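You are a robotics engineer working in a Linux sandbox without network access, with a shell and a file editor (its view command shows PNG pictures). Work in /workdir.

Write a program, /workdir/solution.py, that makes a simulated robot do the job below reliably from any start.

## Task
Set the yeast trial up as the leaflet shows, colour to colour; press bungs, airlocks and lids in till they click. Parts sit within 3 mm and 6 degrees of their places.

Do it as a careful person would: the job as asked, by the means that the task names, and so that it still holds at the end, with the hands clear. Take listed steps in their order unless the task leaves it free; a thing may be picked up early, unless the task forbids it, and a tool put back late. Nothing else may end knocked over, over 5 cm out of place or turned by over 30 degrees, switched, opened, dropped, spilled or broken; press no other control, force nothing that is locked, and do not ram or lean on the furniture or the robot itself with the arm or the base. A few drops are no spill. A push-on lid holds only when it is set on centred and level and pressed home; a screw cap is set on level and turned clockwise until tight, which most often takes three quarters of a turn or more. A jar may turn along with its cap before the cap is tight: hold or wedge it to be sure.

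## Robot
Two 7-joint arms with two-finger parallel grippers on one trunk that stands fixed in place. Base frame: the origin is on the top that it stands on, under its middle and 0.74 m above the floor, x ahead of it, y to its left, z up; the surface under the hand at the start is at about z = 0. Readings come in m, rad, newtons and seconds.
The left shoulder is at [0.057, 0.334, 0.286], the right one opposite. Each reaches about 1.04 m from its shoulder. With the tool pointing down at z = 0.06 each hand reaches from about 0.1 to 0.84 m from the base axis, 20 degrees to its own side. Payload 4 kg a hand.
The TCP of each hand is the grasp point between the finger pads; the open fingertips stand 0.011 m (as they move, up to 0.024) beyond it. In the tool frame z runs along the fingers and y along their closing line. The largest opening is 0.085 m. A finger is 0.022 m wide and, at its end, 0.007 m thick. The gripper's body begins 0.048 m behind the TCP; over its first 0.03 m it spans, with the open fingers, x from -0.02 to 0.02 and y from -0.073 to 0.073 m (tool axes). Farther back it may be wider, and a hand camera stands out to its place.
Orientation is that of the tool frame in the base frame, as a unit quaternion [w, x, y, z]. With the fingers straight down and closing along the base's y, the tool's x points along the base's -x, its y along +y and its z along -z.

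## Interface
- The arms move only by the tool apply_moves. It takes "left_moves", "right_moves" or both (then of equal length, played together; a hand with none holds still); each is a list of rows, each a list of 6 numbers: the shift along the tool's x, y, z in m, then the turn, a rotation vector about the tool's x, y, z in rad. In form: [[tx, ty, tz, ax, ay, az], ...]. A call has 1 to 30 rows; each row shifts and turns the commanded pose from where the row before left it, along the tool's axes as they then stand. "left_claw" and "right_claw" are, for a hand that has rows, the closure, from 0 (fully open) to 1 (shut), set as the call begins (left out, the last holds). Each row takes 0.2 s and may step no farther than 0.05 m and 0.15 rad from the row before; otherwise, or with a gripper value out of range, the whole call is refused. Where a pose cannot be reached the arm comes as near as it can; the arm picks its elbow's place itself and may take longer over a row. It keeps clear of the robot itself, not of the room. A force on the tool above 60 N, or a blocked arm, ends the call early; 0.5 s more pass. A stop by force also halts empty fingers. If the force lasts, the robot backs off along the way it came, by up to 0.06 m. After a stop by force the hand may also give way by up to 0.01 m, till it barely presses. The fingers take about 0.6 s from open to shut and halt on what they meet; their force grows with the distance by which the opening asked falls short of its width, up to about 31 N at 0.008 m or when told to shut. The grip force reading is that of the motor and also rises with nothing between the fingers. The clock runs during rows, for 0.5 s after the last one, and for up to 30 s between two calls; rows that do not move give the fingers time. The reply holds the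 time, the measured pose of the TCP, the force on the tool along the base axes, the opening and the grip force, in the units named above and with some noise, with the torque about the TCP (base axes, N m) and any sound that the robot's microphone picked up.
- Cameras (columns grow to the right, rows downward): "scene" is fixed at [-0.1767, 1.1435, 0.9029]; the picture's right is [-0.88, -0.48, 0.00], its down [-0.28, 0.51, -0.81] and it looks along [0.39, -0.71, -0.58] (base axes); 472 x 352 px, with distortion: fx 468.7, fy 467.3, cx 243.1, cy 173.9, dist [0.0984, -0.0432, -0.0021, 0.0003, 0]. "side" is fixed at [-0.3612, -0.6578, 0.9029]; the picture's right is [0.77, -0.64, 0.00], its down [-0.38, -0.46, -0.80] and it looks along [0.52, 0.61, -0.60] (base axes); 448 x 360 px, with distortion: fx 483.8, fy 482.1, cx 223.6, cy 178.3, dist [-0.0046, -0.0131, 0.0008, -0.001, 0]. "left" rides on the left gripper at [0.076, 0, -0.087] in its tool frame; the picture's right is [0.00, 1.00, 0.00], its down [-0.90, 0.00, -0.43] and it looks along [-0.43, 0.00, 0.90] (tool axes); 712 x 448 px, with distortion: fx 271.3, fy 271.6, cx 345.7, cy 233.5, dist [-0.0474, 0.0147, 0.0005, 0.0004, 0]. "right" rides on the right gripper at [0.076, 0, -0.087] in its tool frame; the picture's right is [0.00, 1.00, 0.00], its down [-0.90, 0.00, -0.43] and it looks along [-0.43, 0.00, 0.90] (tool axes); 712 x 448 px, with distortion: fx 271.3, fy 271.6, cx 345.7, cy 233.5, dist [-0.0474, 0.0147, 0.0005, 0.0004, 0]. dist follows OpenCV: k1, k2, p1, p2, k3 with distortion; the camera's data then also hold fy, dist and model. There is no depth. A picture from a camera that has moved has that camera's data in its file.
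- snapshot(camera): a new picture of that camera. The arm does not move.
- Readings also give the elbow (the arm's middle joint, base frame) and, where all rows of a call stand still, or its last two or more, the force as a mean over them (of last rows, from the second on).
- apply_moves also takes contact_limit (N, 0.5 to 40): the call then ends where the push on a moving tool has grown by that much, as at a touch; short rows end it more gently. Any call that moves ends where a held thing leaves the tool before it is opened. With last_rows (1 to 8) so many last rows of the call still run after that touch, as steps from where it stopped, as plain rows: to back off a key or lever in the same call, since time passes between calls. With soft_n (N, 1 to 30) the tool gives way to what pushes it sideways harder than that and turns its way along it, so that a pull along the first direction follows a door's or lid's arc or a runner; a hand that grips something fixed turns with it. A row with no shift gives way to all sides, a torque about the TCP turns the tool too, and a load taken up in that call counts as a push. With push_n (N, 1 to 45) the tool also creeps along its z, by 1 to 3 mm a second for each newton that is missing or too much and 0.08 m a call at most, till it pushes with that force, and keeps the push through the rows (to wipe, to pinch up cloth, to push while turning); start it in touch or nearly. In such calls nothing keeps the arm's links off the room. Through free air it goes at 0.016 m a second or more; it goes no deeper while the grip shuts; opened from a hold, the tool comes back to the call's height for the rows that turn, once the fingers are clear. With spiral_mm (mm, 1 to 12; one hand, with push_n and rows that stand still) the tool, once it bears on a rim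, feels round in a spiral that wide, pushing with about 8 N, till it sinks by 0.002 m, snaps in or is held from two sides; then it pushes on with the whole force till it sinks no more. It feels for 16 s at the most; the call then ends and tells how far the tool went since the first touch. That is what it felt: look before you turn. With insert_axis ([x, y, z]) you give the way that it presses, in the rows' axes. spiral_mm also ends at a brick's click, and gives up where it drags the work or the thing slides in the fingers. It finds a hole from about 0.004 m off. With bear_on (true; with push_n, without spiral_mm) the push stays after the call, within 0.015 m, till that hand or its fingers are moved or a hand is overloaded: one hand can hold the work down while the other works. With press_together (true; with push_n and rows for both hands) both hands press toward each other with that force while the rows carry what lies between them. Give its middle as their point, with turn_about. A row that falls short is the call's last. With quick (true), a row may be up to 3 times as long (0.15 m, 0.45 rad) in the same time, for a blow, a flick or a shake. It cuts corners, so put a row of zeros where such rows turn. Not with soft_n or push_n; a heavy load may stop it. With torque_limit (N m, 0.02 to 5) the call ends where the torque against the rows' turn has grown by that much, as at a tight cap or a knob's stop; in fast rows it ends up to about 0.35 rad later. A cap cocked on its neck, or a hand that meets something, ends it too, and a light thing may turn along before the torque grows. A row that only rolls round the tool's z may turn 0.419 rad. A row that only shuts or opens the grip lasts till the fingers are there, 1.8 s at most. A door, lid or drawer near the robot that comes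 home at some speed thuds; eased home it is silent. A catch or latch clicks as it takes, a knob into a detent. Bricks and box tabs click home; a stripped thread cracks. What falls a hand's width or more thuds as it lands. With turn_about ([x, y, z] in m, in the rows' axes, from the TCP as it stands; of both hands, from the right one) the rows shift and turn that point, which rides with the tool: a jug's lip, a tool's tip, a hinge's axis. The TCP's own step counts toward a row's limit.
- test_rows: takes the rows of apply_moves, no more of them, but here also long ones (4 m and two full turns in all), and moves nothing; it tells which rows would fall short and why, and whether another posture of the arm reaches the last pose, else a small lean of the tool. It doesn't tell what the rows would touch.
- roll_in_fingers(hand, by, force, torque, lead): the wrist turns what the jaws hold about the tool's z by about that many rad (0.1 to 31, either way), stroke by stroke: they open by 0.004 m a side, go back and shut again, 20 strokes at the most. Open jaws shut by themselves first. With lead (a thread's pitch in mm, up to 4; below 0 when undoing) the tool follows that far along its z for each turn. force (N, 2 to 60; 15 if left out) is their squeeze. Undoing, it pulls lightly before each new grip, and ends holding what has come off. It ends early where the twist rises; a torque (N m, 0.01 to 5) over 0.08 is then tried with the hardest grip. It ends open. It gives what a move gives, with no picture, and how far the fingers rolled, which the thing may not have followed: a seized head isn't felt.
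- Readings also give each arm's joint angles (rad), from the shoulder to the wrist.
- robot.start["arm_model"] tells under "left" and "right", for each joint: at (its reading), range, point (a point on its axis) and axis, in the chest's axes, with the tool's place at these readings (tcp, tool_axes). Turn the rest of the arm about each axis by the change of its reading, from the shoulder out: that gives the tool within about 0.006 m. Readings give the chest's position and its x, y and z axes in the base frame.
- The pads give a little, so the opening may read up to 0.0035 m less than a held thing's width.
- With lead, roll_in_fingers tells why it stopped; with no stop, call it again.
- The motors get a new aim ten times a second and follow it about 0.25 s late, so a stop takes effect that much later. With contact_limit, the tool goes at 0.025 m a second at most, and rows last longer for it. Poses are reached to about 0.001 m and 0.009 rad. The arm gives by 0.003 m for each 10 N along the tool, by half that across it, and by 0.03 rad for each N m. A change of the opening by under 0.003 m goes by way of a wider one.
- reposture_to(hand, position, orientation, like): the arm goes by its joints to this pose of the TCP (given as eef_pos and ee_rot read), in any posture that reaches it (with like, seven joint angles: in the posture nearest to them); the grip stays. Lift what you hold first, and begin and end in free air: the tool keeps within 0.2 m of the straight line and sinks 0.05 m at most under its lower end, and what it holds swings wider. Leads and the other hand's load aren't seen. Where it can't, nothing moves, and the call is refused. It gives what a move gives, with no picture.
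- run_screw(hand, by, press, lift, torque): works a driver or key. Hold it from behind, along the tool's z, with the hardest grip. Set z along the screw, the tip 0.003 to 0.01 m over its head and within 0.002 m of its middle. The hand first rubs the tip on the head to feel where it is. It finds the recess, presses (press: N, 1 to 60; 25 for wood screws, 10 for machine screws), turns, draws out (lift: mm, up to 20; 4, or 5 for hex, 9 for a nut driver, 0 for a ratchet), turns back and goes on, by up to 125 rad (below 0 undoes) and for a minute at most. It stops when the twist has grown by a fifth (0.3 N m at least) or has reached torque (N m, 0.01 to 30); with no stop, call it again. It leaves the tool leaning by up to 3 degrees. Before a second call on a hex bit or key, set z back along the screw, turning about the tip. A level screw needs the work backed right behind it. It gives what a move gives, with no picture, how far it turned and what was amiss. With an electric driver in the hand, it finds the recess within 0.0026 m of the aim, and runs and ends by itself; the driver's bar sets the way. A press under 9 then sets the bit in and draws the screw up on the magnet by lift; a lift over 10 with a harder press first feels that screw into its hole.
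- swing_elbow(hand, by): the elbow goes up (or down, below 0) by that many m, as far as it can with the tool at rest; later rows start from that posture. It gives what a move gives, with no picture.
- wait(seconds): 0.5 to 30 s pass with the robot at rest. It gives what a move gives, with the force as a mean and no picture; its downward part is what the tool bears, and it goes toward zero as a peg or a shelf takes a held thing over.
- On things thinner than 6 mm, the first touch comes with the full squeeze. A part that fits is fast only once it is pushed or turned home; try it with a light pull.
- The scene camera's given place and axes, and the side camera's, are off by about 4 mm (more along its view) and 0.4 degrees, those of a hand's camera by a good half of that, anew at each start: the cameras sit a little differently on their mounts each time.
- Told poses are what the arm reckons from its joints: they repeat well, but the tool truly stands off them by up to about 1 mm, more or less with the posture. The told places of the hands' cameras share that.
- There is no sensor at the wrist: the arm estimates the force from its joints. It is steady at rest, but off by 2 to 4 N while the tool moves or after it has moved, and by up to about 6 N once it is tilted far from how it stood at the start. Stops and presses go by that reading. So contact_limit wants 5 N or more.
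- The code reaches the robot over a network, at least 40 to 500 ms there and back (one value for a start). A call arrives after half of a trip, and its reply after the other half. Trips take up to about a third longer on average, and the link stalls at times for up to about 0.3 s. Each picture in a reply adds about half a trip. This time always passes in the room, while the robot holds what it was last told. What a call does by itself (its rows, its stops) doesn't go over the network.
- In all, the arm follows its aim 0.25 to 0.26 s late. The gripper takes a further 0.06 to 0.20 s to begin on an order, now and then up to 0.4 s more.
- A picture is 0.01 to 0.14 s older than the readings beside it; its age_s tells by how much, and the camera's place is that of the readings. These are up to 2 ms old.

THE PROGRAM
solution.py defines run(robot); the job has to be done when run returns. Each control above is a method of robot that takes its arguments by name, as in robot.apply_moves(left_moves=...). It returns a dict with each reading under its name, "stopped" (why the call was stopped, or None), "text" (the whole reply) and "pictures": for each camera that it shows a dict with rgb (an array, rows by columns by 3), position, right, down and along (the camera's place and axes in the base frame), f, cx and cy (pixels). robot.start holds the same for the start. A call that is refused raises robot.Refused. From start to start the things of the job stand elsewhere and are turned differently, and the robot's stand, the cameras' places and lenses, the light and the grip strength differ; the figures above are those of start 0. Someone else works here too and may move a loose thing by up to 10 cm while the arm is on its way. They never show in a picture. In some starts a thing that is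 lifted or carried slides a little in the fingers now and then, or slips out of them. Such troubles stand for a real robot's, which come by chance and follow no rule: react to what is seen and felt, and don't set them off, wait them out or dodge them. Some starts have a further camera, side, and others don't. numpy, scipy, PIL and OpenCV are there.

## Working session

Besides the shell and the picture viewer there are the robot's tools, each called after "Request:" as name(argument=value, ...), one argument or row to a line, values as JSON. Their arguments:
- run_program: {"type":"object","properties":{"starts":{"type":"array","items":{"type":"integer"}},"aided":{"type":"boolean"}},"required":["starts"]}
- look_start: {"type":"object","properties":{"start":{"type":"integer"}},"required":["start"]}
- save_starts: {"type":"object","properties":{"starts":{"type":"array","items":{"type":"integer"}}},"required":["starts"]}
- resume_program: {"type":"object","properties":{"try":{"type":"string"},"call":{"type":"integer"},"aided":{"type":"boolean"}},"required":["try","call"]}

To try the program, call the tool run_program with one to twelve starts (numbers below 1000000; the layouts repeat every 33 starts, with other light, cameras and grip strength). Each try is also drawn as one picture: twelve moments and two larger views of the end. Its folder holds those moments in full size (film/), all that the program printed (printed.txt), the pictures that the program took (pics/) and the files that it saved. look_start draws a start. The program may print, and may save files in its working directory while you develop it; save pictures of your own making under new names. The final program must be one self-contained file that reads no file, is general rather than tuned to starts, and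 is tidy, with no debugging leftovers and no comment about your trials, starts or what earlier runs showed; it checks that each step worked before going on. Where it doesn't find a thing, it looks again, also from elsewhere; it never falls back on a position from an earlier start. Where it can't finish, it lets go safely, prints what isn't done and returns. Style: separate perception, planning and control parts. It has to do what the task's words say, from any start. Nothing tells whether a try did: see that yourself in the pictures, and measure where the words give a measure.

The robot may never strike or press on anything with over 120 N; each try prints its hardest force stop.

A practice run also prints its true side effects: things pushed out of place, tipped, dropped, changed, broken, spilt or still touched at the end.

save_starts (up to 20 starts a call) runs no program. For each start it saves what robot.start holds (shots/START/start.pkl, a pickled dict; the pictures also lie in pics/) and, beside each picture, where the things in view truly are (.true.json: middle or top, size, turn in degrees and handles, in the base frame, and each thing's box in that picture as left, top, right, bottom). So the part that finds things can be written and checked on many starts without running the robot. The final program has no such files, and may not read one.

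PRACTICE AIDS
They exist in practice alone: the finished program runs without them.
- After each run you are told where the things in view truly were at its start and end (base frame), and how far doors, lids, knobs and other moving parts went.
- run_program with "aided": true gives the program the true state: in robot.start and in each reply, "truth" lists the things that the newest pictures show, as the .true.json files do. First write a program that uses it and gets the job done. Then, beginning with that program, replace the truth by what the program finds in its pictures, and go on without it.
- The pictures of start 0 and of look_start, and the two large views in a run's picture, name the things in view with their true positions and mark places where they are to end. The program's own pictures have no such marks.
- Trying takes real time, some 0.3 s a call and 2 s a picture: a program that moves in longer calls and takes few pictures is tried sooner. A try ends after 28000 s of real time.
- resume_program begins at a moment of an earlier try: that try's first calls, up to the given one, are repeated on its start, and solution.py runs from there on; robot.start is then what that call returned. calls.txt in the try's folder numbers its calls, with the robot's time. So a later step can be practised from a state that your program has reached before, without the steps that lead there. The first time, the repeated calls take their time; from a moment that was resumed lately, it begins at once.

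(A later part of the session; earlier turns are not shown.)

```bash
cd /workdir; cat src/c2_planner.py
```

```text
@dataclass
class Holds:
    """The ways to grip one kind of part, as poses of the tool in the part's frame."""
    poses: np.ndarray
    widths: np.ndarray
    costs: np.ndarray          # for carrying the part at all
    fitting_costs: np.ndarray  # on top of that, for fitting it into its place
    shut: np.ndarray           # spheres of the fingers as they hold it
    open: np.ndarray           # and as they just clear it


# For each kind: heights of the pads' lowest corner on the part; and, for fitting it, the tool's best
# tilt from the part's axis with its leeway.  At a positive tilt the camera is on the side of the foot.
GRIP_HEIGHTS = {"bottle": (0.116, 0.050), "bung": (0.019, 0.011, 0.004), "airlock": (0.047, 0.060, 0.034, -0.009),
                "bell": (0.025, 0.016, 0.009), "lid": (0.0025, -0.004)}
FITTING_TILTS = {"bottle": (0, 60), "bung": (0, 20), "airlock": (45, 60), "bell": (0, 15), "lid": (0, 20)}
# For pressing a fitted part again: how high the pads' front corners are on it, and how far past its axis.
PINCHES = {"bung": (0.0275, 0.003), "airlock": (0.055, 0.01), "lid": (0.012, 0.01)}
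PAD_WIDTH, PAD_LENGTH = 0.022, 0.037
FINGER_SLACK = 0.0045


def side_grips(kind):
    """Poses of the fingertips on the sides of a part, each with the tool's tilt and a cost."""
    tilts = [sign * tilt for tilt in (15, 30, 45, 60, 75, 90, 110, 130) for sign in (1, -1)]
    for degrees, low, beside in itertools.product([0] + tilts, GRIP_HEIGHTS[kind], (0, 0.002, 0.004, 0.007)):
        tilt = np.radians(abs(degrees))
        x, z = np.array([np.cos(tilt), 0, -np.sin(tilt)]), np.array([-np.sin(tilt), 0, -np.cos(tilt)])
        corner = (beside + np.interp(abs(degrees), (0, 45, 90, 130), (0.011, 0, -0.009, -0.015))) * X + low * Z
        tips = frame(corner - PAD_WIDTH / 2 * x, z, x if degrees >= 0 else -x)
        cost = 40 * beside + 0.002 * abs(degrees) + 0.1 * (degrees < 0)
        yield tips, degrees, cost
        if not SHAPES[kind].long and abs(degrees) in (0, 30, 45, 60):    # it may stand on its head
            yield flipped(kind, np.eye(4)) @ tips, (180 - abs(degrees)) * (-1 if degrees >= 0 else 1), cost + 0.3


@functools.cache
def holds_for(kind):
    shape, rows = SHAPES[kind], []
    along = np.arange(0.0005, shape.length, 0.001)
    for tips, degrees, cost in side_grips(kind):
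        x, _, z = transform(invert(tips), along[:, None] * Z).T
        touched = (np.abs(x) < PAD_WIDTH / 2) & (np.abs(z + PAD_LENGTH / 2) < PAD_LENGTH / 2)
        if touched.sum() < 7:
            continue
        radii = np.interp(along[touched], shape.heights[1:-1], shape.radii[1:-1])
        bite = -z[touched][radii > radii.max() - 0.0004].min()    # how far the tips pass its thickest part
        if bite < 0.0035:
            continue
        cost += 0.15 * max(0, 10 - touched.sum()) + 300 * max(0, 0.007 - bite)
        best, leeway = FITTING_TILTS[kind]
        fitting = ((abs(degrees) - best) / leeway) ** 2 + 0.5 * (degrees < 0)
        if kind == "airlock" and degrees < 30:
            fitting += 3    # its stem would be out of the camera's sight
        rows.append((tips, 2 * radii.max(), cost, fitting))
    if not shape.long:    # end to end, which serves to get it out of a corner
        rows += [(frame(shape.length / 2 * Z - (shape.radius - 0.004) * X, -X, x), shape.length, 2.0, np.inf)
                 for x in (Y, -Y)]
    holds = []
    for tips, width, *costs in rows:
        pose = backed(tips, fingertip_reach(width))
        opened = finger_spheres(width + 2 * FINGER_SLACK)
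        gaps = [clearance(transform(pose, spheres[:, :3]), spheres[:, 3], shape.solids(np.eye(4)))
                for spheres in (HAND_SPHERES, opened)]
        if gaps[0] > 0.006 and gaps[1] > 0:
            holds.append((pose, width, *costs, finger_spheres(width), opened))
    return Holds(*(np.array(column) for column in zip(*holds)))


@dataclass
class Transfer:
    """One carry: the tool poses at which a hand takes a part and lets go of it."""
    hand: str
    take: np.ndarray
    leave: np.ndarray
    held: np.ndarray    # the part's pose on the tool
    width: float        # between the pads as they hold it
    span: float         # and as they first meet it
    cost: float
    final: bool
    rest: np.ndarray    # the pose in which the part ends

    @property
    def goal(self):
        return self.leave @ self.held


class Planner:
    """Finds grips, viewpoints and ways for the arms that keep clear of everything known."""

    HOVER, LIFT = 0.09, 0.008
    WAY_OUT = (0, 0.012, 0.024, 0.036, 0.05, 0.07)
    SPINS = spins(24)

    def __init__(self, arms, scene):
        self.arms, self.scene = arms, scene
        self.random = np.random.default_rng(0)
        self.failures = []    # the transfers that have gone wrong since a part was last fitted

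    # ---- clearance

    def surroundings(self, hand, but=(), other_joints=None):
        """Solids around a hand; the other arm counts as parked unless its joints are given."""
        other = other_hand(hand)
        if other_joints is None:
            other_joints = self.parking(other)[1]
        return (self.scene.solids(but) + CAMERA_POST + [self.arms[other].column(0.012)]
                + self.arms[other].solids(other_joints))

    def arm_gap(self, hand, q, solids):
        arm = self.arms[hand]
        return clearance(arm.link_centres(arm.forward(q)[1]), arm.LINK_RADIUS, solids)

    def hand_gap(self, hand, poses, spheres, solids, enough=0.03):
        return clearance(transform(poses, spheres[..., :3]), spheres[..., 3],
                         solids + [self.arms[hand].column()], enough)

    def gap(self, hand, q, spheres, solids):
        """Clearance of the whole arm with the spheres that ride on its tool."""
        poses = self.arms[hand].forward(q)[0]
        return np.minimum(self.hand_gap(hand, poses, spheres, solids), self.arm_gap(hand, q, solids))

    # ---- ways

    @functools.cache
    def parking(self, hand):
        side = np.sign(self.arms[hand].foot[1])
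        pose = frame(self.arms[hand].foot + [0.15, side * 0.26, 0.38], -Z, X + 1.7 * side * Y)
        return pose, self.arms[hand].posture(pose[None])[0][0]

    def joint_line(self, hand, start, end, step):
        """Postures from start to end, so close that the tool moves by a step or a row's turn."""
        poses = self.arms[hand].forward(np.linspace(start, end, 25))[0]
        distance, angle = separation(poses[:-1], poses[1:])
        return np.linspace(start, end, 2 + int(24 * max(distance.max() / step, angle.max() / (3.3 * step))))

    def route(self, hand, start, goal, spheres, solids):
        """A clear chain of (pose, posture) from the joints at the start to the goal pose, or None."""
        arm = self.arms[hand]
        here = arm.forward(start)[0][0]
        stops = [goal]
        for pose in (here, goal):
            upright = frame(pose[:3, 3], -Z, pose[:3, 0] - pose[:3, 2] * pose[2, 0])
            inward = arm.foot + 0.3 * unit((pose[:3, 3] - arm.foot) * [1, 1, 0])
            stops += [shifted(pose, rise * Z) for rise in (0.05, 0.11, 0.19)]
            stops += [backed(pose, 0.06), shifted(pose, [-0.1, 0, 0]), shifted(pose, [-0.1, 0, 0.12]),
                      shifted(upright, max(0.05, 0.38 - pose[2, 3]) * Z)]
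            stops += [frame(inward + height * Z, -Z, upright[:3, 0]) for height in (0.29, 0.4)]
        for _ in range(3):
            chain = self._shortest_chain(hand, start, np.array(stops), spheres, solids)
            if chain:
                return chain
            picks = np.array(stops)[self.random.integers(len(stops), size=25)]
            stops += list(shifted(picks, self.random.normal([-0.02, 0, 0.02], 0.07, (len(picks), 3))))
        return None

    def _shortest_chain(self, hand, start, stops, spheres, solids):
        """The shortest way to the first of the stops, by any of the others."""
        arm, wanted = self.arms[hand], 0.02
        postures, reached = arm.posture(stops)
        if not reached[0]:
            return None
        stops = np.concatenate([arm.forward(start)[0], stops[reached]])
        postures = np.vstack([start, postures[reached]])
        gaps = self.gap(hand, postures, spheres, solids)
        margins = np.minimum(wanted, gaps - 0.003)
        usable = {k for k in range(1, len(stops)) if k == 1 or gaps[k] > min(wanted, gaps[:2].min())}
        distances = separation(stops[:, None], stops)[0]
        lengths = 0.05 + np.maximum(distances, 0.15 * np.abs(postures[:, None] - postures).max(axis=-1))

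        def clear(a, b):
            """Near an end that is close to something, the way may be as close as that end."""
            path = self.joint_line(hand, postures[a], postures[b], 0.015)
            gain = 0.004 * np.arange(len(path))
            needed = np.minimum(margins[a] + gain, margins[b] + gain[::-1])
            needed = np.minimum(needed, np.clip(margins[[a, b]].min() + 0.008, 0.012, wanted))
            return np.all(self.gap(hand, path, spheres, solids) >= needed)
        queue, done = [(0.0, 0.0, [0])], set()
        while queue:
            _, length, chain = heapq.heappop(queue)
            last = chain[-1]
            if last in done or (last and not clear(*chain[-2:])):
                continue
            if last == 1:
                return [(stops[k], postures[k]) for k in chain[1:]]
            done.add(last)
            for k in usable - done:
                total = length + lengths[last, k]
                heapq.heappush(queue, (total + (k != 1) * lengths[k, 1], total, chain + [k]))
        return None

    def viewpoint(self, hand, start, eyes, target, spheres, solids):
        """Of the tool poses that look at the target from one of the eyes, a near and clear one
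        that has the picture's long side along the table."""
        eyes = np.atleast_2d(eyes)
        cameras = (frame(eyes, target - eyes)[:, None] @ spins(12)).reshape(-1, 4, 4)
        poses = turned(cameras, -0.18 * cameras[:, :3, 0], cameras[:, :3, 3]) @ invert(CAMERA_MOUNT)
        postures, reached = self.arms[hand].posture(poses)
        costs = (0.3 * np.abs(postures - start).max(axis=1) + poses[:, 2, 2] - 3 * np.abs(poses[:, 1, 1])
                 + 0.5 * np.repeat(np.arange(len(eyes)), 12) / len(eyes))
        reached &= (self.gap(hand, postures, spheres, solids) > 0.025) & (self.arms[hand].room(postures) > 0.15)
        return poses[reached][costs[reached].argmin()] if reached.any() else None

    def step_aside(self, hand, tool, spheres, solids):
        """A clear pose nearby from which the camera looks past the held part at what is under it."""
        camera = (tool @ CAMERA_MOUNT)[:3, 3] - tool[:3, 3]
        for share in (1, 0.6):
            pose = shifted(tool, share * (-0.05 * unit(camera * [1, 1, 0]) + 0.015 * Z))
            postures, reached = self.arms[hand].posture(line(tool, pose, 0.02))
            if (reached.all() and self.arms[hand].room(postures).min() > 0.1
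                    and self.gap(hand, postures, spheres, solids).min() > 0.012):
                return pose
        return None

    # ---- grips

    def failures_at(self, hand, tools):
        """How often the hand has failed at about these poses; half counts if it was turned otherwise."""
        count = np.zeros(len(tools))
        for transfer in self.failures:
            for pose in (transfer.take, transfer.leave) if transfer.hand == hand else ():
                distance, angle = separation(tools, pose)
                count += (distance < 0.05) * np.where(angle < 0.5, 1, 0.5)
        return count

    def access(self, hand, part, pose, wanted=True, final=False, but=(), span=None):
        """For each hold, the cost and the tool pose of its best use on the part at this pose:
        to come up to it with open fingers and carry it off, or the other way round.  With a
        span, the fingers open that wide and turn the part into this pose as they shut."""
        holds, arm = holds_for(part.kind), self.arms[hand]
        opened = holds.open
        if span:
            opened = np.broadcast_to(finger_spheres(span + 2 * FINGER_SLACK), opened.shape)
            wanted = (holds.widths > 1.9 * part.shape.radius) & np.isfinite(holds.fitting_costs)
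        stack = self.scene.stack(pose[:3, 3]) if final else []
        ground, board, *others = self.surroundings(hand, (part, *but, *stack))
        bearing = [ground, board] + [solid for below in stack for solid in below.solids()]
        solids = bearing + others
        pose = frame(pose[:3, 3], pose[:3, 2], Z + 0.01 * X)
        index = np.flatnonzero(np.broadcast_to(wanted, holds.costs.shape))
        tools = ((pose @ self.SPINS) @ holds.poses[index, None]).reshape(-1, 4, 4)
        index = np.repeat(index, len(self.SPINS))
        low_wrist = 1 - ramp(backed(tools, 0.2)[:, 2, 3], 0.08, 0.14)
        costs = 1.5 * np.abs(tools[:, 2, 1]) + 0.5 * (1 + tools[:, 2, 2]) ** 2 + 5 * low_wrist
        costs += 2 * np.maximum(self.failures_at(hand, tools) - 1, 0)

        def require(margins, comfort=1e-9):
            nonlocal index, tools, costs
            keep = margins > 0
            costs = costs + 1.5 * (1 - ramp(margins, 0, comfort)) ** 2
            index, tools, costs = index[keep], tools[keep], costs[keep]

        def margin(poses, fingers):
            return np.minimum(self.hand_gap(hand, poses, fingers[index], others, 0.012) - 0.002,
                              0.5 * (self.hand_gap(hand, poses, HAND_SPHERES, solids) - 0.005)).min(axis=0)

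        require(0.55 - np.maximum(tools[:, 2, 2], np.abs(tools[:, 2, 1])))
        require(self.hand_gap(hand, tools, holds.shut[index], bearing, 0.003) - 0.0012)
        if span:
            require(self.hand_gap(hand, tools, opened[index], part.solids(), 0.003) - 0.002)
        require(margin(tools[None], opened))
        require(margin(np.stack([backed(tools, back) for back in (*self.WAY_OUT, self.HOVER)]), opened), 0.009)
        way_out = margin(np.stack([shifted(tools, rise * Z) for rise in self.WAY_OUT[1:]]), holds.shut)
        if not final:
            slanting = np.stack([backed(shifted(tools, self.LIFT * Z), back) for back in self.WAY_OUT])
            carried = self.hand_gap(hand, slanting @ invert(tools), part.shape.spheres(pose), others, 0.012).min(axis=0)
            way_out = np.maximum(way_out, np.minimum(margin(slanting, holds.shut), carried - 0.002))
        require(way_out, 0.004)
        for back, rise in ((0, 0), (self.HOVER, 0), (0, 0.06)):
            if len(index):
                postures, reached = arm.posture(shifted(backed(tools, back), rise * Z))
                margins = np.minimum(10 * (self.arm_gap(hand, postures, solids) - 0.008), arm.room(postures) - 0.12)
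                costs = costs + 0.01 * np.square(postures[:, 6])
                require(np.where(reached, margins, -1), 0.15)
        best_costs, best_tools = np.full(len(holds.costs), np.inf), np.zeros((len(holds.costs), 4, 4))
        order = np.argsort(-costs)
        best_costs[index[order]], best_tools[index[order]] = costs[order], tools[order]
        return best_costs, best_tools

    def takes(self, part, pose, but=(), span=None):
        """For each hand, what it costs to take the part with each hold, and the tool poses."""
        holds = holds_for(part.kind)
        options = {}
        for hand in HANDS:
            costs, tools = self.access(hand, part, pose, but=but, span=span)
            if part.kind == "bottle":    # it would swing in a grip far to the side of its middle
                lever = norm((tools[:, :3, 3] - transform(pose, 0.055 * Z[None]))[:, :2])
                costs = np.where(lever > 0.035, np.inf, costs)
            options[hand] = costs + holds.costs, tools
        return options

    def carry(self, part, takes, goal, final):
        """The cheapest way to bring the part to the goal in one grip, or None."""
        holds, best = holds_for(part.kind), None
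        for hand, (costs, tools) in takes.items():
            if np.isfinite(costs).any():
                leave_costs, leaves = self.access(hand, part, goal, np.isfinite(costs), final)
                total = costs + leave_costs + (holds.fitting_costs if final else 0)
                k = total.argmin()
                if np.isfinite(total[k]) and (best is None or total[k] < best.cost):
                    best = Transfer(hand, tools[k], leaves[k], invert(holds.poses[k]),
                                    holds.widths[k], holds.widths[k], total[k], final, goal)
        return best

    def free_spots(self, part):
        """Points on the board with room around them, the best first."""
        bench = self.scene.bench
        low, high = np.array(bench.BOARD)
        points = transform(bench.pose, grid(low + 0.04, high - 0.035, 0.015).reshape(-1, 3))
        fixed = [*bench.furniture, *CAMERA_POST, *(arm.column() for arm in self.arms.values())]
        loose = [solid for other in self.scene.parts if other is not part for solid in other.solids()]
        room = np.minimum(clearance((points + 0.03 * Z)[:, None], 0, loose, 0.075),
                          clearance((points + 0.03 * Z)[:, None], 0, fixed, 0.11) - 0.035)
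        scores = room - 0.08 * norm(points - bench.pose[:3, 3] + 0.12 * X)
        for other in self.scene.doubted:
            scores[norm(points - other.middle) < 0.17] = -np.inf
        scores[room < part.shape.radius + 0.02] = -np.inf
        spots = []
        while np.isfinite(scores.max()) and len(spots) < 4:
            spots.append(points[scores.argmax()])
            scores[norm(points - spots[-1]) < 0.11] = -np.inf
        return spots

    def room_for(self, part, pose):
        """The gap between the part at this pose and all else but what it rests on."""
        spheres = part.shape.spheres(pose)
        return clearance(spheres[:, :3], spheres[:, 3], self.scene.solids((part,))[2:])

    def ways_to_rest(self, kind, spot):
        """Groups of poses in which a part can be let go on a spot, the safest first.  Each comes
        with the pose in which the part then ends, and with a cost for the risk."""
        yaws = np.array([-0.5, 0.5, 1, 0]) * np.pi
        upright = resting_poses(kind, self.scene.bench, spot[None])[0]
        lying = resting_poses(kind, self.scene.bench, np.tile(spot, (len(yaws), 1)), yaws)
        if kind == "airlock":
            return [[(pose, pose, 0) for pose in lying]]
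        groups = [[(upright, upright, 0)]]
        if kind == "lid":    # set on its rim at a slant, it falls flat
            groups.append([(turned(upright, tilt * np.cross(Z, way), upright[:3, 3] + SHAPES[kind].radius * way),
                            upright, tilt) for tilt in (0.45, 0.9) for way in heading(yaws)])
        groups.append([(pose, pose, 8 if kind == "lid" else 2) for pose in lying])
        if kind != "bottle":
            groups.append([(flipped(kind, upright), flipped(kind, upright), 8)])
        return groups

    def put_down(self, part, takes, onward=lambda pose: 0, good_enough=3):
        """The best way to set the part down in the open, or None; onward(pose) is the cost
        of what then remains to be done with it."""
        best, least = None, np.inf
        for group in zip(*(self.ways_to_rest(part.kind, spot) for spot in self.free_spots(part))):
            for goal, rest, risk in itertools.chain(*group):
                transfer = self.room_for(part, goal) > 0.012 and self.carry(part, takes, goal, False)
                if transfer and transfer.cost + risk < least:
                    transfer = replace(transfer, cost=transfer.cost + risk + onward(rest), rest=rest)
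                    if transfer.cost < least:
                        best, least = transfer, transfer.cost
                    if least < good_enough:
                        return best
            if least < good_enough + 2:
                break
        return best

    def unload(self, hand, part, held, width):
        """A way to set down the part in the hand, by the known hold that is most like its own."""
        holds, own = holds_for(part.kind), invert(held)
        unlike = (norm(holds.poses[:, 2, :3] - own[2, :3]) + 30 * np.abs(holds.poses[:, 2, 3] - own[2, 3]))
        costs = np.where(unlike <= np.sort(unlike)[3], unlike, np.inf)
        return self.put_down(part, {hand: (costs, holds.poses)})

    def into_the_open(self, part):
        """A way to bring the part to a free spot, or None.  Where the fingers can't take a lying
        part squarely, they take it askew and turn it as they shut."""
        transfer = self.put_down(part, self.takes(part, part.pose))
        if transfer or not part.lies:
            return transfer
        low, high, radius = part.shape.thickest
        pivot = part.pose[:3, 3] + (low + high) / 2 * part.axis
        for skew in np.radians([20, -20, 32, -32, 44, -44]):
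            poses = [backed(turned(part.pose, skew * Z, pivot), by) for by in (0, 0.003, -0.003, 0.006, -0.006)]
            pose = next((pose for pose in poses if self.room_for(part, pose) > 0), None)
            span = (2 * radius + PAD_WIDTH * abs(np.sin(skew))) / np.cos(skew) + 0.004
            if span + 2 * FINGER_SLACK < FULL_OPENING and pose is not None:
                transfer = self.put_down(part, self.takes(part, pose, span=span))
                if transfer:
                    return replace(transfer, span=span)
        return None

    def next_transfer(self, part, seat):
        """The next carry toward the part's seat: straight there, or to a better place first."""
        takes = self.takes(part, part.pose)
        direct = self.carry(part, takes, seat, True)
        unavoidable = min(costs.min() for costs, _ in takes.values())
        if not np.isfinite(unavoidable):
            return self.into_the_open(part)
        if direct and part.leans and not part.shape.long:    # it can't be measured well enough so
            direct.cost += 5
        if direct and direct.cost < unavoidable + 2.5:
            return direct

        def onward(pose):
            """A short part is best stood upright before it is fitted."""
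            final = part.shape.long or pose[2, 2] > 0.9
            goal = seat if final else resting_poses(part.kind, self.scene.bench, pose[None, :3, 3])[0]
            transfer = self.carry(part, self.takes(part, pose), goal, final)
            return (1.5 if final else 3) + transfer.cost if transfer else 20.0
        staged = self.put_down(part, takes, onward, unavoidable + 3)
        return staged if staged and (direct is None or staged.cost < direct.cost) else direct

    def pinch(self, part):
        """A hand, a tool pose and an opening by which the pads' corners take a fitted part
        from the side, between its carrier and what it carries."""
        height, beyond = PINCHES[part.kind]
        hold = frame(np.zeros(3), -X - Z, X - Z)
        corner = height * Z - beyond * X
        hold = backed(shifted(hold, corner + PAD_WIDTH / 2 * hold[:3, 0]), fingertip_reach(2 * part.shape.radius))
        tools = (frame(part.pose[:3, 3]) @ self.SPINS @ (hold @ spins(2))[:, None]).reshape(-1, 4, 4)
        opening, best, most = 2 * part.shape.radius + 0.022, (None, None), 0.01
        spheres = np.vstack([HAND_SPHERES, finger_spheres(opening)])
        for hand, arm in self.arms.items():
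            solids, margins = self.surroundings(hand, self.scene.stack(part.middle)), []
            for back in (0, self.HOVER):
                postures, reached = arm.posture(backed(tools, back))
                margins += [reached * self.gap(hand, postures, spheres, solids), 0.05 * arm.room(postures)]
            margins = np.min(margins, axis=0)
            if margins.max() > most:
                best, most = (hand, tools[margins.argmax()]), margins.max()
        return *best, opening

    def take_cost(self, part, pose, but=()):
        return min(costs.min() for costs, _ in self.takes(part, pose, but).values())

    def gets_shut_in(self, part):
        """Whether the part is better taken now than at its turn, when the stacks stand."""
        scene = self.scene
        if part.kind == "bottle" or scene.bench.holder.distance(part.middle) > 0.09:
            return False
        earlier = [other for other in scene.parts if STEPS.index(other.kind) <= STEPS.index(part.kind)]
        scene.ghosts = scene.finished_stacks()
        later = self.take_cost(part, part.pose, earlier)
        scene.ghosts = []
        return later > 1.5 and self.take_cost(part, part.pose, earlier) <= later - 0.7

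    def blocker(self, part):
        """The loose neighbour that keeps the fingers from this part, or None."""
        gaps = {other: norm(other.middle - part.middle) for other in self.scene.loose() if other is not part}
        neighbours = sorted((other for other in gaps if gaps[other] < 0.16), key=gaps.get)
        for count, other in enumerate(neighbours, 1):
            if np.isfinite(self.take_cost(part, part.pose, neighbours[:count])):
                return other
        return next((other for other in neighbours if gaps[other] < 0.09), None)

    def finger_gap(self, hand, tool, width, stack):
        """How far the shut fingers keep from the parts of a stack."""
        return self.hand_gap(hand, tool, finger_spheres(width), [solid for part in stack for solid in part.solids()])

    def widest_opening(self, hand, part, tool, width, stack=()):
        """How far the fingers may open around the part at this tool pose and on the way to it."""
        solids = self.surroundings(hand, (part, *stack))[2:]
        floor = self.scene.solids()[:2]
        way = np.array([backed(tool, back) for back in (*self.WAY_OUT, self.HOVER)])
        for slack in (0.012, 0.009, 0.0065):
            fingers = finger_spheres(min(FULL_OPENING, width + 2 * slack))
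            if (self.hand_gap(hand, way, fingers, solids).min() > 0.006
                    and self.hand_gap(hand, tool, fingers, floor) > 0.002):
                return min(FULL_OPENING, width + 2 * slack)
        return width + 2 * FINGER_SLACK

    def way_out(self, hand, part, pose, tool, width):
        """The tool poses by which a part at this pose is lifted clear: straight up if there is room."""
        solids = self.surroundings(hand, (part,))[2:]
        spheres = np.vstack([HAND_SPHERES, finger_spheres(width), part.shape.spheres(invert(tool) @ pose)])
        lifted = shifted(tool, self.LIFT * Z)
        ways = [np.array([lifted, *(shifted(tool, rise * Z) for rise in self.WAY_OUT[2:])]),
                np.array([backed(lifted, back) for back in self.WAY_OUT])]
        return max(ways, key=lambda way: self.hand_gap(hand, way[1:], spheres, solids, 0.008).min())
```

```bash
cd /workdir; ls runs/033_start213 runs/033_start213/film; sed -n 1,62p runs/033_start213/calls.txt | cut -c1-170; sed -n 225,300p runs/033_start213/calls.txt | cut -c1-150
```

```text
runs/033_start213:
calls.txt
film
film.png
pics
printed.txt
solution.py

runs/033_start213/film:
00_0s.png
01_45s.png
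02_112s.png
03_164s.png
04_236s.png
05_341s.png
06_533s.png
07_736s.png
08_920s.png
09_1084s.png
10_1341s.png
11_1513s.png
1 3.8 s apply_moves
2 10.4 s apply_moves
3 10.5 s snapshot
4 12.4 s apply_moves
5 12.5 s snapshot
6 15.1 s apply_moves
7 15.2 s snapshot
8 17.3 s apply_moves
9 17.4 s snapshot
10 19.6 s apply_moves
11 19.7 s snapshot
12 21.5 s apply_moves
13 21.6 s snapshot
14 27.3 s apply_moves
15 29.7 s apply_moves
16 29.8 s snapshot
17 32.3 s apply_moves
18 32.4 s snapshot
19 35.6 s apply_moves
20 35.7 s snapshot
21 38.3 s apply_moves
22 38.4 s snapshot
23 41.4 s apply_moves
24 41.5 s snapshot
25 45.0 s reposture_to
26 45.8 s apply_moves
27 45.9 s snapshot
28 59.4 s apply_moves
29 66.8 s apply_moves
30 69.3 s apply_moves
31 69.4 s snapshot
32 71.0 s apply_moves
33 71.1 s snapshot
34 72.9 s apply_moves
35 74.1 s apply_moves
36 75.8 s apply_moves
37 77.4 s apply_moves
38 77.5 s snapshot
39 81.6 s apply_moves
40 81.7 s snapshot
41 83.7 s apply_moves
42 85.5 s apply_moves
43 86.7 s apply_moves
44 88.2 s apply_moves
45 88.3 s snapshot
46 97.1 s apply_moves
47 99.8 s apply_moves
48 99.9 s snapshot
49 101.6 s apply_moves
50 101.7 s snapshot
51 103.6 s apply_moves
52 105.0 s apply_moves
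53 106.2 s apply_moves
54 107.8 s apply_moves
55 107.8 s snapshot
56 111.8 s apply_moves
57 111.9 s snapshot
58 113.1 s apply_moves
59 113.2 s snapshot
60 115.0 s apply_moves
61 115.1 s snapshot
62 116.5 s apply_moves
225 367.1 s snapshot
226 370.8 s apply_moves
227 370.8 s snapshot
228 373.6 s reposture_to
229 374.4 s apply_moves
230 374.4 s snapshot
231 376.3 s apply_moves
232 376.4 s snapshot
233 378.7 s apply_moves
234 378.8 s snapshot
235 381.2 s apply_moves
236 381.3 s snapshot
237 384.8 s reposture_to
238 385.6 s apply_moves
239 385.7 s snapshot
240 391.5 s apply_moves
241 391.6 s snapshot
242 394.0 s apply_moves
243 394.1 s snapshot
244 396.3 s apply_moves
245 396.4 s snapshot
246 403.3 s apply_moves
247 404.3 s apply_moves
248 408.5 s apply_moves
249 408.6 s snapshot
250 410.4 s apply_moves
251 410.6 s snapshot
252 413.6 s apply_moves
253 413.7 s snapshot
254 417.5 s apply_moves
255 417.6 s snapshot
256 419.3 s apply_moves
257 419.4 s snapshot
258 421.2 s apply_moves
259 421.5 s snapshot
260 428.1 s apply_moves
261 428.2 s snapshot
262 433.9 s apply_moves
263 434.0 s snapshot
264 435.6 s apply_moves
265 435.7 s snapshot
266 439.1 s apply_moves
267 439.2 s snapshot
268 441.1 s apply_moves
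269 441.1 s snapshot
270 445.9 s apply_moves
271 446.0 s snapshot
272 452.8 s apply_moves
273 452.9 s snapshot
274 454.9 s apply_moves
275 455.0 s snapshot
276 457.2 s apply_moves
277 457.3 s snapshot
278 461.9 s apply_moves
279 464.6 s apply_moves
280 464.7 s snapshot
281 466.3 s apply_moves
282 466.4 s snapshot
283 468.5 s apply_moves
284 468.6 s snapshot
285 472.4 s apply_moves
286 472.5 s snapshot
287 475.2 s reposture_to
288 476.0 s apply_moves
289 476.1 s snapshot
290 477.9 s apply_moves
291 478.0 s snapshot
292 480.4 s apply_moves
293 480.4 s snapshot
294 482.8 s apply_moves
295 482.9 s snapshot
296 486.4 s reposture_to
297 487.2 s apply_moves
298 487.3 s snapshot
299 493.1 s apply_moves
300 493.2 s snapshot
```

```bash
cd /workdir; cat > dev/sheet.py <<'EOF'
import sys, cv2, numpy as np
run=sys.argv[1]; out=sys.argv[2]; names=sys.argv[3:]
ims=[]
for n in names:
    im=cv2.imread(f'runs/{run}/{n}')
    im=cv2.resize(im,(534,336))
    cv2.putText(im,n.split('/')[-1],(5,20),0,0.6,(0,0,255),2)
    ims.append(im)
while len(ims)%3: ims.append(np.zeros_like(ims[0]))
cv2.imwrite(out,np.vstack([np.hstack(ims[i:i+3]) for i in range(0,len(ims),3)]))
EOF
python dev/sheet.py 033_start213 /tmp/s1.png film/00_0s.png film/01_45s.png film/02_112s.png film/03_164s.png film/04_236s.png film/05_341s.png film/06_533s.png pics/056_right.png pics/092_right.png pics/117_right.png pics/209_right.png pics/245_right.png
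```

```text
(no output)
```

View /tmp/s1.png

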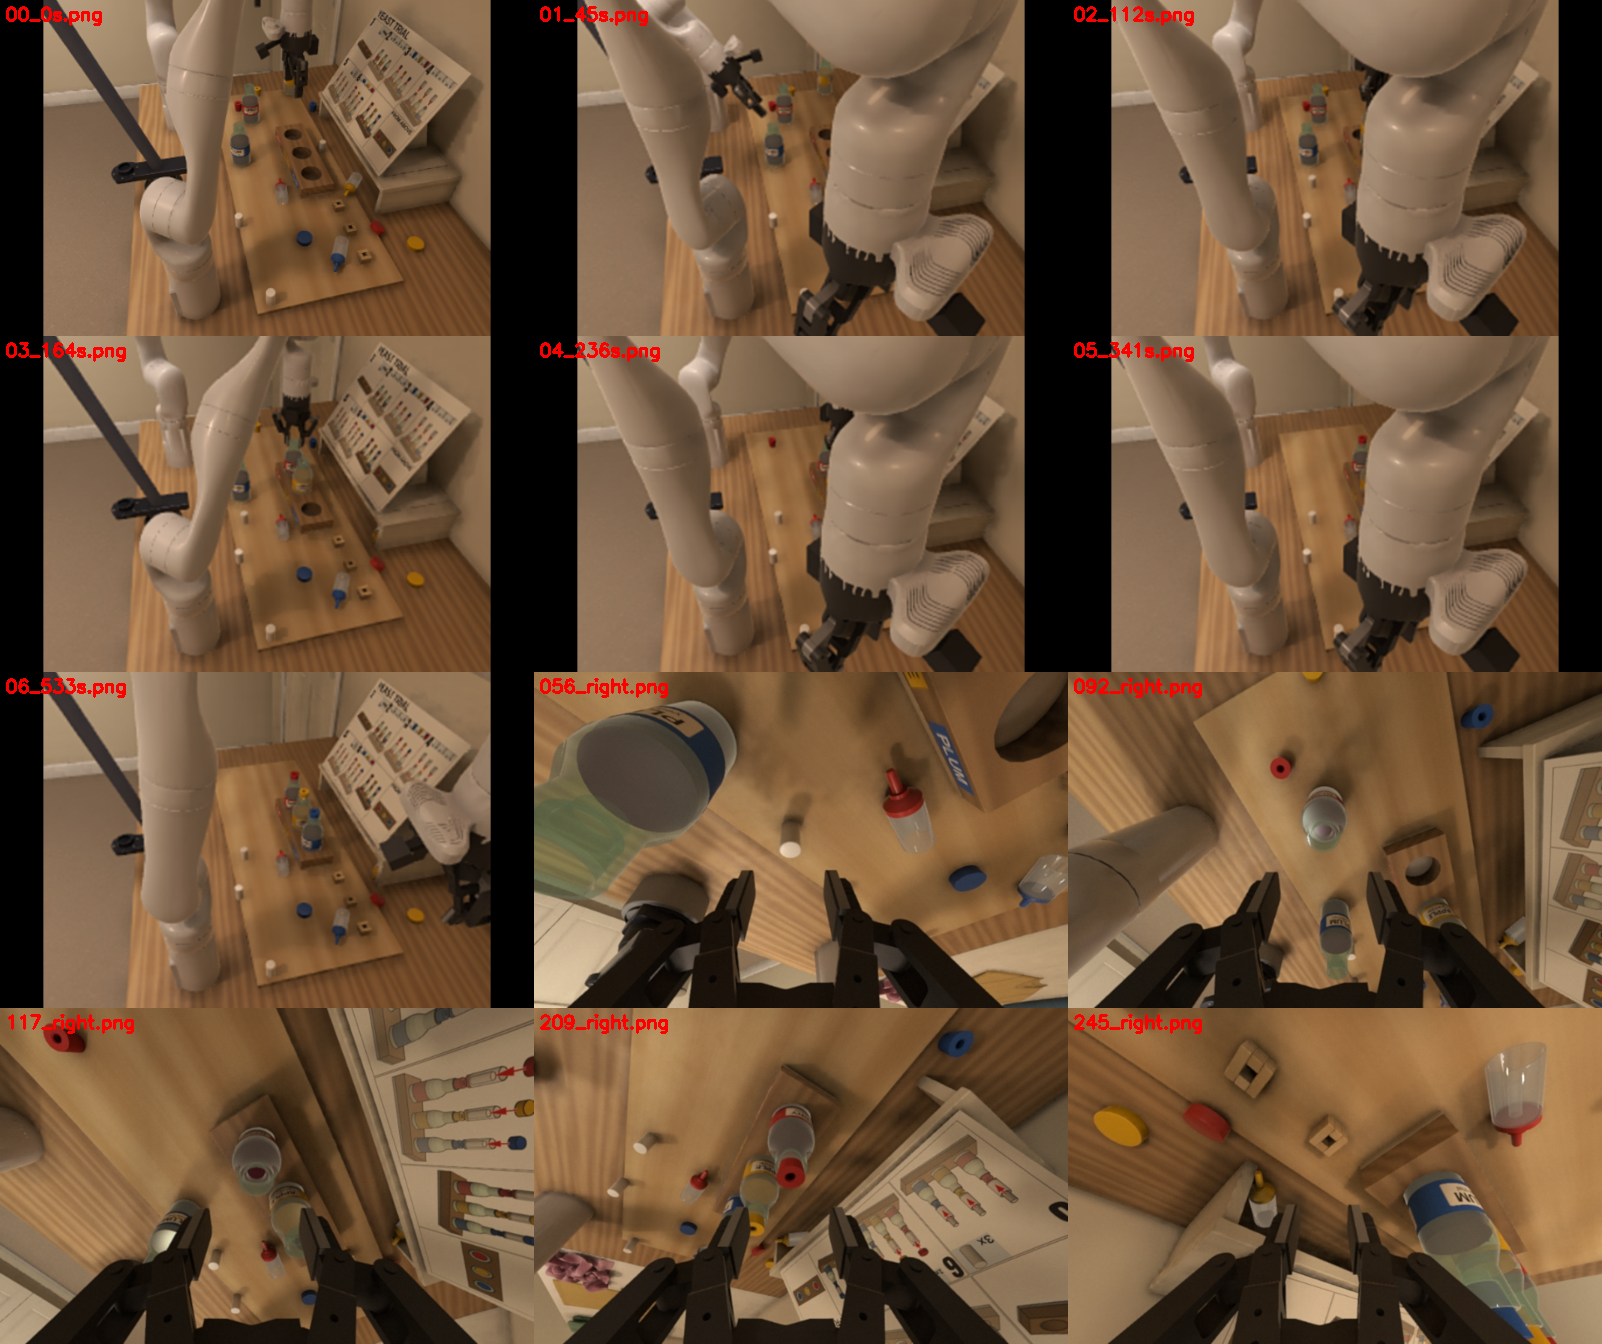

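```bash
cd /workdir; python dev/sheet.py 033_start213 /tmp/s1.png pics/000_scene.png pics/013_right.png pics/015_right.png pics/039_right.png pics/041_right.png pics/047_right.png pics/050_right.png pics/068_left.png pics/071_left.png pics/073_left.png pics/075_left.png pics/088_left.png; cat src/d2_hands.py
```

```text
class Hands:
    """The skills: taking a part, fitting it and setting it down, each under the hand's camera."""

    # For each kind that clicks: how far the arm may give way under the press, and its steps.
    PRESSES = {"bung": (0.008, 0.002), "airlock": (0.005, 0.0008), "lid": (0.013, 0.0015)}
    # Aims to try, along the fingers and across them, when a part comes down on the rim.
    OFFSETS = np.array([(0, 0), (0, 0), (1.3, 0), (-1.3, 0), (0, 1.2), (0, -1.2)]) / 1000
    EMPTY = 0.0035    # the fingers shut farther than this on nothing only

    def __init__(self, mover, eyes):
        self.mover, self.eyes = mover, eyes
        self.body, self.planner, self.scene = mover.body, mover.planner, eyes.scene

    def _go(self, hand, goal, step=0.03, touch=None):
        if not self.body.move(hand, goal, step, touch=touch):
            self._check_grip(hand)
            raise Setback("the hand was stopped")

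    def _check_grip(self, hand, doubt=False):
        """Make sure that the part is still held; if the grip has gone slack, shut it anew."""
        if hand in self.mover.loads:
            if doubt or self.body.squeeze(hand) < 3:
                self.body.grip(hand, 0)
            if self.body.opening(hand) < self.EMPTY:
                raise Setback("the part has slipped out")

    # ---- taking

    def take(self, part, transfer):
        hand, body, middle = transfer.hand, self.body, part.shape.length / 2 * Z
        opening = self.planner.widest_opening(hand, part, transfer.take, transfer.span)
        planned, tool = part.pose, transfer.take
        self.mover.engage(hand)
        self.mover.travel(hand, backed(tool, Planner.HOVER), opening)
        for back in (0.035, 0.012):
            view = self.eyes.view(hand)
            gone = self.eyes.vanished(view, [part]) + ([] if self.eyes.refit(part, view) else [part])
            if gone:
                raise Setback("a part has been moved", gone)
            tool = motion(planned, part.pose, middle) @ transfer.take
            if separation(tool, transfer.take)[0] > 0.008 or angle_between(planned[:3, 2], part.axis) > 0.2:
                raise Setback("the part lies otherwise than was planned for")
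            self._go(hand, backed(tool, back), 0.02 if back > 0.02 else 0.008, None if back > 0.02 else 10)
        if not body.correct(hand, tool, 0.004, touch=10):
            raise Setback("the fingers met something", [part])
        width = body.grip(hand, 0)
        if not transfer.width - 0.006 < width < transfer.span + 0.004:
            body.grip(hand, opening)
            raise Setback("the fingers missed the part", [part])
        held = invert(body.pose(hand)) @ tool @ transfer.held
        held[1] = transfer.held[1]    # the pads centre the part
        held = frame(held[:3, 3], held[:3, 2])
        self.mover.loads[hand] = part, held
        if not body.track(hand, self.planner.way_out(hand, part, body.pose(hand) @ held, body.aim[hand], width)):
            self._check_grip(hand)
            raise Setback("the part won't lift")
        self._look_in_hand(hand)

    def _look_in_hand(self, hand):
        """Check that the part is still held and measure how.  Gives the view."""
        self._check_grip(hand)
        part, held = self.mover.loads[hand]
        view = self.eyes.view(hand)
        held, rating = self.eyes.in_hand(part, view, held)
        self._check_grip(hand, doubt=rating < 0.3)
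        self.mover.loads[hand] = part, held
        part.pose = view.tool @ held
        view.occluders += part.solids()
        return view

    def _tool_for(self, hand, goal, planned):
        """The tool pose near the planned one that brings the held part to the goal."""
        return motion(planned @ self.mover.loads[hand][1], goal, np.zeros(3)) @ planned

    def _let_go(self, hand, stack=()):
        """Open the fingers and draw them off the part."""
        body = self.body
        part, held = self.mover.loads.pop(hand)
        part.pose, part.views = body.pose(hand) @ held, []
        opening = self.planner.widest_opening(hand, part, body.pose(hand), body.opening(hand) + 0.001, stack)
        body.grip(hand, opening)
        if not body.track(hand, [backed(body.aim[hand], back) for back in (0.01, 0.025, 0.05, 0.075)]):
            raise Setback("the hand was stopped as it drew back")

    # ---- setting down

    def set_down(self, part, transfer):
        hand, body = transfer.hand, self.body
        tool = self._tool_for(hand, transfer.goal, transfer.leave)
        self.mover.travel(hand, self.planner.way_out(hand, part, transfer.goal, tool, transfer.width)[-1])
        gone = self.eyes.vanished(self._look_in_hand(hand), [part])
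        if gone:
            raise Setback("a part has been moved", gone)
        tool = self._tool_for(hand, transfer.goal, transfer.leave)
        way = self.planner.way_out(hand, part, transfer.goal, tool, transfer.width)
        if not body.track(hand, way[::-1]):
            raise Setback("the hand was stopped")
        body.correct(hand, shifted(tool, -0.0005 * Z), 0.0015, touch=6)
        self._check_grip(hand)
        self._let_go(hand)
        part.pose = transfer.rest
        if not self.eyes.refit(part, self.eyes.view(hand)):
            raise Setback("the part didn't stay where it was put", [part])

    # ---- fitting

    def fit(self, part, transfer, colour):
        hand, body, scene = transfer.hand, self.body, self.scene
        shape = part.shape
        above = shifted(self._tool_for(hand, scene.seat(part.kind, colour), transfer.leave), (shape.depth + 0.035) * Z)
        self.mover.travel(hand, above)
        views = [self._look_in_hand(hand)]
        aside = self.planner.step_aside(hand, above, self.mover.spheres(hand), self.mover.surroundings(hand))
        if aside is not None:
            self._go(hand, aside)
            views.append(self._look_in_hand(hand))
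        for miss in self.OFFSETS:
            mouth = self._find_mouth(part, colour, views)
            seat = frame(mouth - shape.depth * Z)
            self._go(hand, shifted(self._tool_for(hand, seat, transfer.leave), (shape.depth + 0.018) * Z))
            views = views[:2] + [self._look_in_hand(hand)]
            mouth = self._find_mouth(part, colour, views)
            across = unit(transfer.leave[:3, 1] * [1, 1, 0])
            seat = frame(mouth - shape.depth * Z + miss[0] * np.cross(across, Z) + miss[1] * across)
            home = self._tool_for(hand, seat, transfer.leave)
            if self.planner.finger_gap(hand, home, transfer.width, scene.stack(mouth)) < 0.0003:
                raise Setback(f"the {part.kind} has slid too far into the fingers")
            if self._insert(hand, part, home):
                break
            self._go(hand, shifted(self._tool_for(hand, seat, transfer.leave), (shape.depth + 0.035) * Z), 0.01)
            views = [self._look_in_hand(hand)]
        else:
            if part.kind == "lid":    # then it is most likely upside down
                self.mover.loads[hand] = part, flipped(part.kind, self.mover.loads[hand][1])
            raise Setback(f"the {part.kind} won't go in")
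        self._let_go(hand, scene.stack(mouth))
        part.pose, part.placed = frame(mouth * [1, 1, 0] + (Bench.HOLE_FLOOR + shape.seat) * Z), colour

    def _find_mouth(self, part, colour, views):
        scene = self.scene
        if part.kind == "bottle":
            holder = self.eyes.refit_holder(views)
            return transform(holder @ invert(scene.bench.pose), scene.mouth(part.kind, colour)[None])[0]
        carrier = scene.carrier(part.kind, colour)
        self.eyes.refit_stack(carrier, views)
        return carrier.top

    def _insert(self, hand, part, home):
        """Lower the held part till the tool is at home, and press.  Tells whether it went in."""
        body, depth = self.body, part.shape.depth

        def height():
            self._check_grip(hand)
            return body.pose(hand)[2, 3] - home[2, 3]

        def lower(to, step, touch=None):
            body.shift(hand, (to - height()) * Z, step, touch)
            return height() < to + 0.0025
        self._go(hand, shifted(home, (depth + 0.004) * Z), 0.006)
        self._check_grip(hand)
        self.mover.steady(hand, shifted(home, (depth + 0.004) * Z))
        clicks = body.heard("snap")
        went_in = lower(depth - 0.0045, 0.002) and lower(0.003 * (part.kind != "bell"), 0.003, 9)
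        if went_in and part.kind == "bottle":
            body.shift(hand, -0.006 * Z, 0.001, touch=6)
        if went_in and part.kind == "bell":    # it drops the rest of the way, and stays where it lands
            self.mover.steady(hand, home)
        if part.kind in self.PRESSES and height() < 0.007:
            if part.kind == "airlock":    # a hard grip would lever the bung out of the bottle
                body.grip(hand, body.opening(hand) - 0.0032)
            went_in = self._press(hand, part.kind, clicks)
        body.relax(hand)
        return went_in

    def _press(self, hand, kind, clicks):
        """Push down, step by step, till one more click is heard.  Tells whether it was."""
        body, (limit, step) = self.body, self.PRESSES[kind]
        for _ in range(int((limit + 0.007) / step)):
            if body.heard("snap") > clicks or body.lag(hand) > limit:
                break
            body.shift(hand, -step * Z)
        return body.heard("snap") > clicks

    def press_again(self, part):
        """Pinch a fitted part and press it.  Tells whether it clicked."""
        body, clicks = self.body, self.body.heard("snap")
        hand, tool, opening = self.planner.pinch(part)
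        if hand is None:
            raise Setback(f"found no way to get at the {part.kind}")
        self.mover.engage(hand)
        self.mover.travel(hand, backed(tool, Planner.HOVER), opening)
        planned = part.pose
        self.eyes.refit_stack(part, [self.eyes.view(hand)])
        tool = shifted(tool, (part.pose - planned)[:3, 3] * [1, 1, 0])
        self._go(hand, tool, 0.015)
        body.grip(hand, 2 * part.shape.radius - 0.004)
        clicked = self._press(hand, part.kind, clicks)
        body.relax(hand)
        body.grip(hand, opening)
        self._go(hand, backed(body.aim[hand], 0.075), 0.02)
        return clicked

    # ---- after a setback

    def recover(self, hand):
        """Draw the hand back and set down what it holds."""
        body, loads = self.body, self.mover.loads
        for _ in range(3):
            try:
                self.mover.withdraw(hand)
                if hand not in loads or body.opening(hand) < self.EMPTY:
                    break
                transfer = self.planner.unload(hand, *loads[hand], body.opening(hand))
                if transfer:
                    return self.set_down(loads[hand][0], transfer)
            except Setback as setback:
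                self.scene.doubt(setback.lost)
        if hand in loads:
            part, held = loads.pop(hand)
            part.pose = body.pose(hand) @ held
            self.scene.doubt([part])
            body.grip(hand, max(0.05, body.opening(hand) + 0.012))
```

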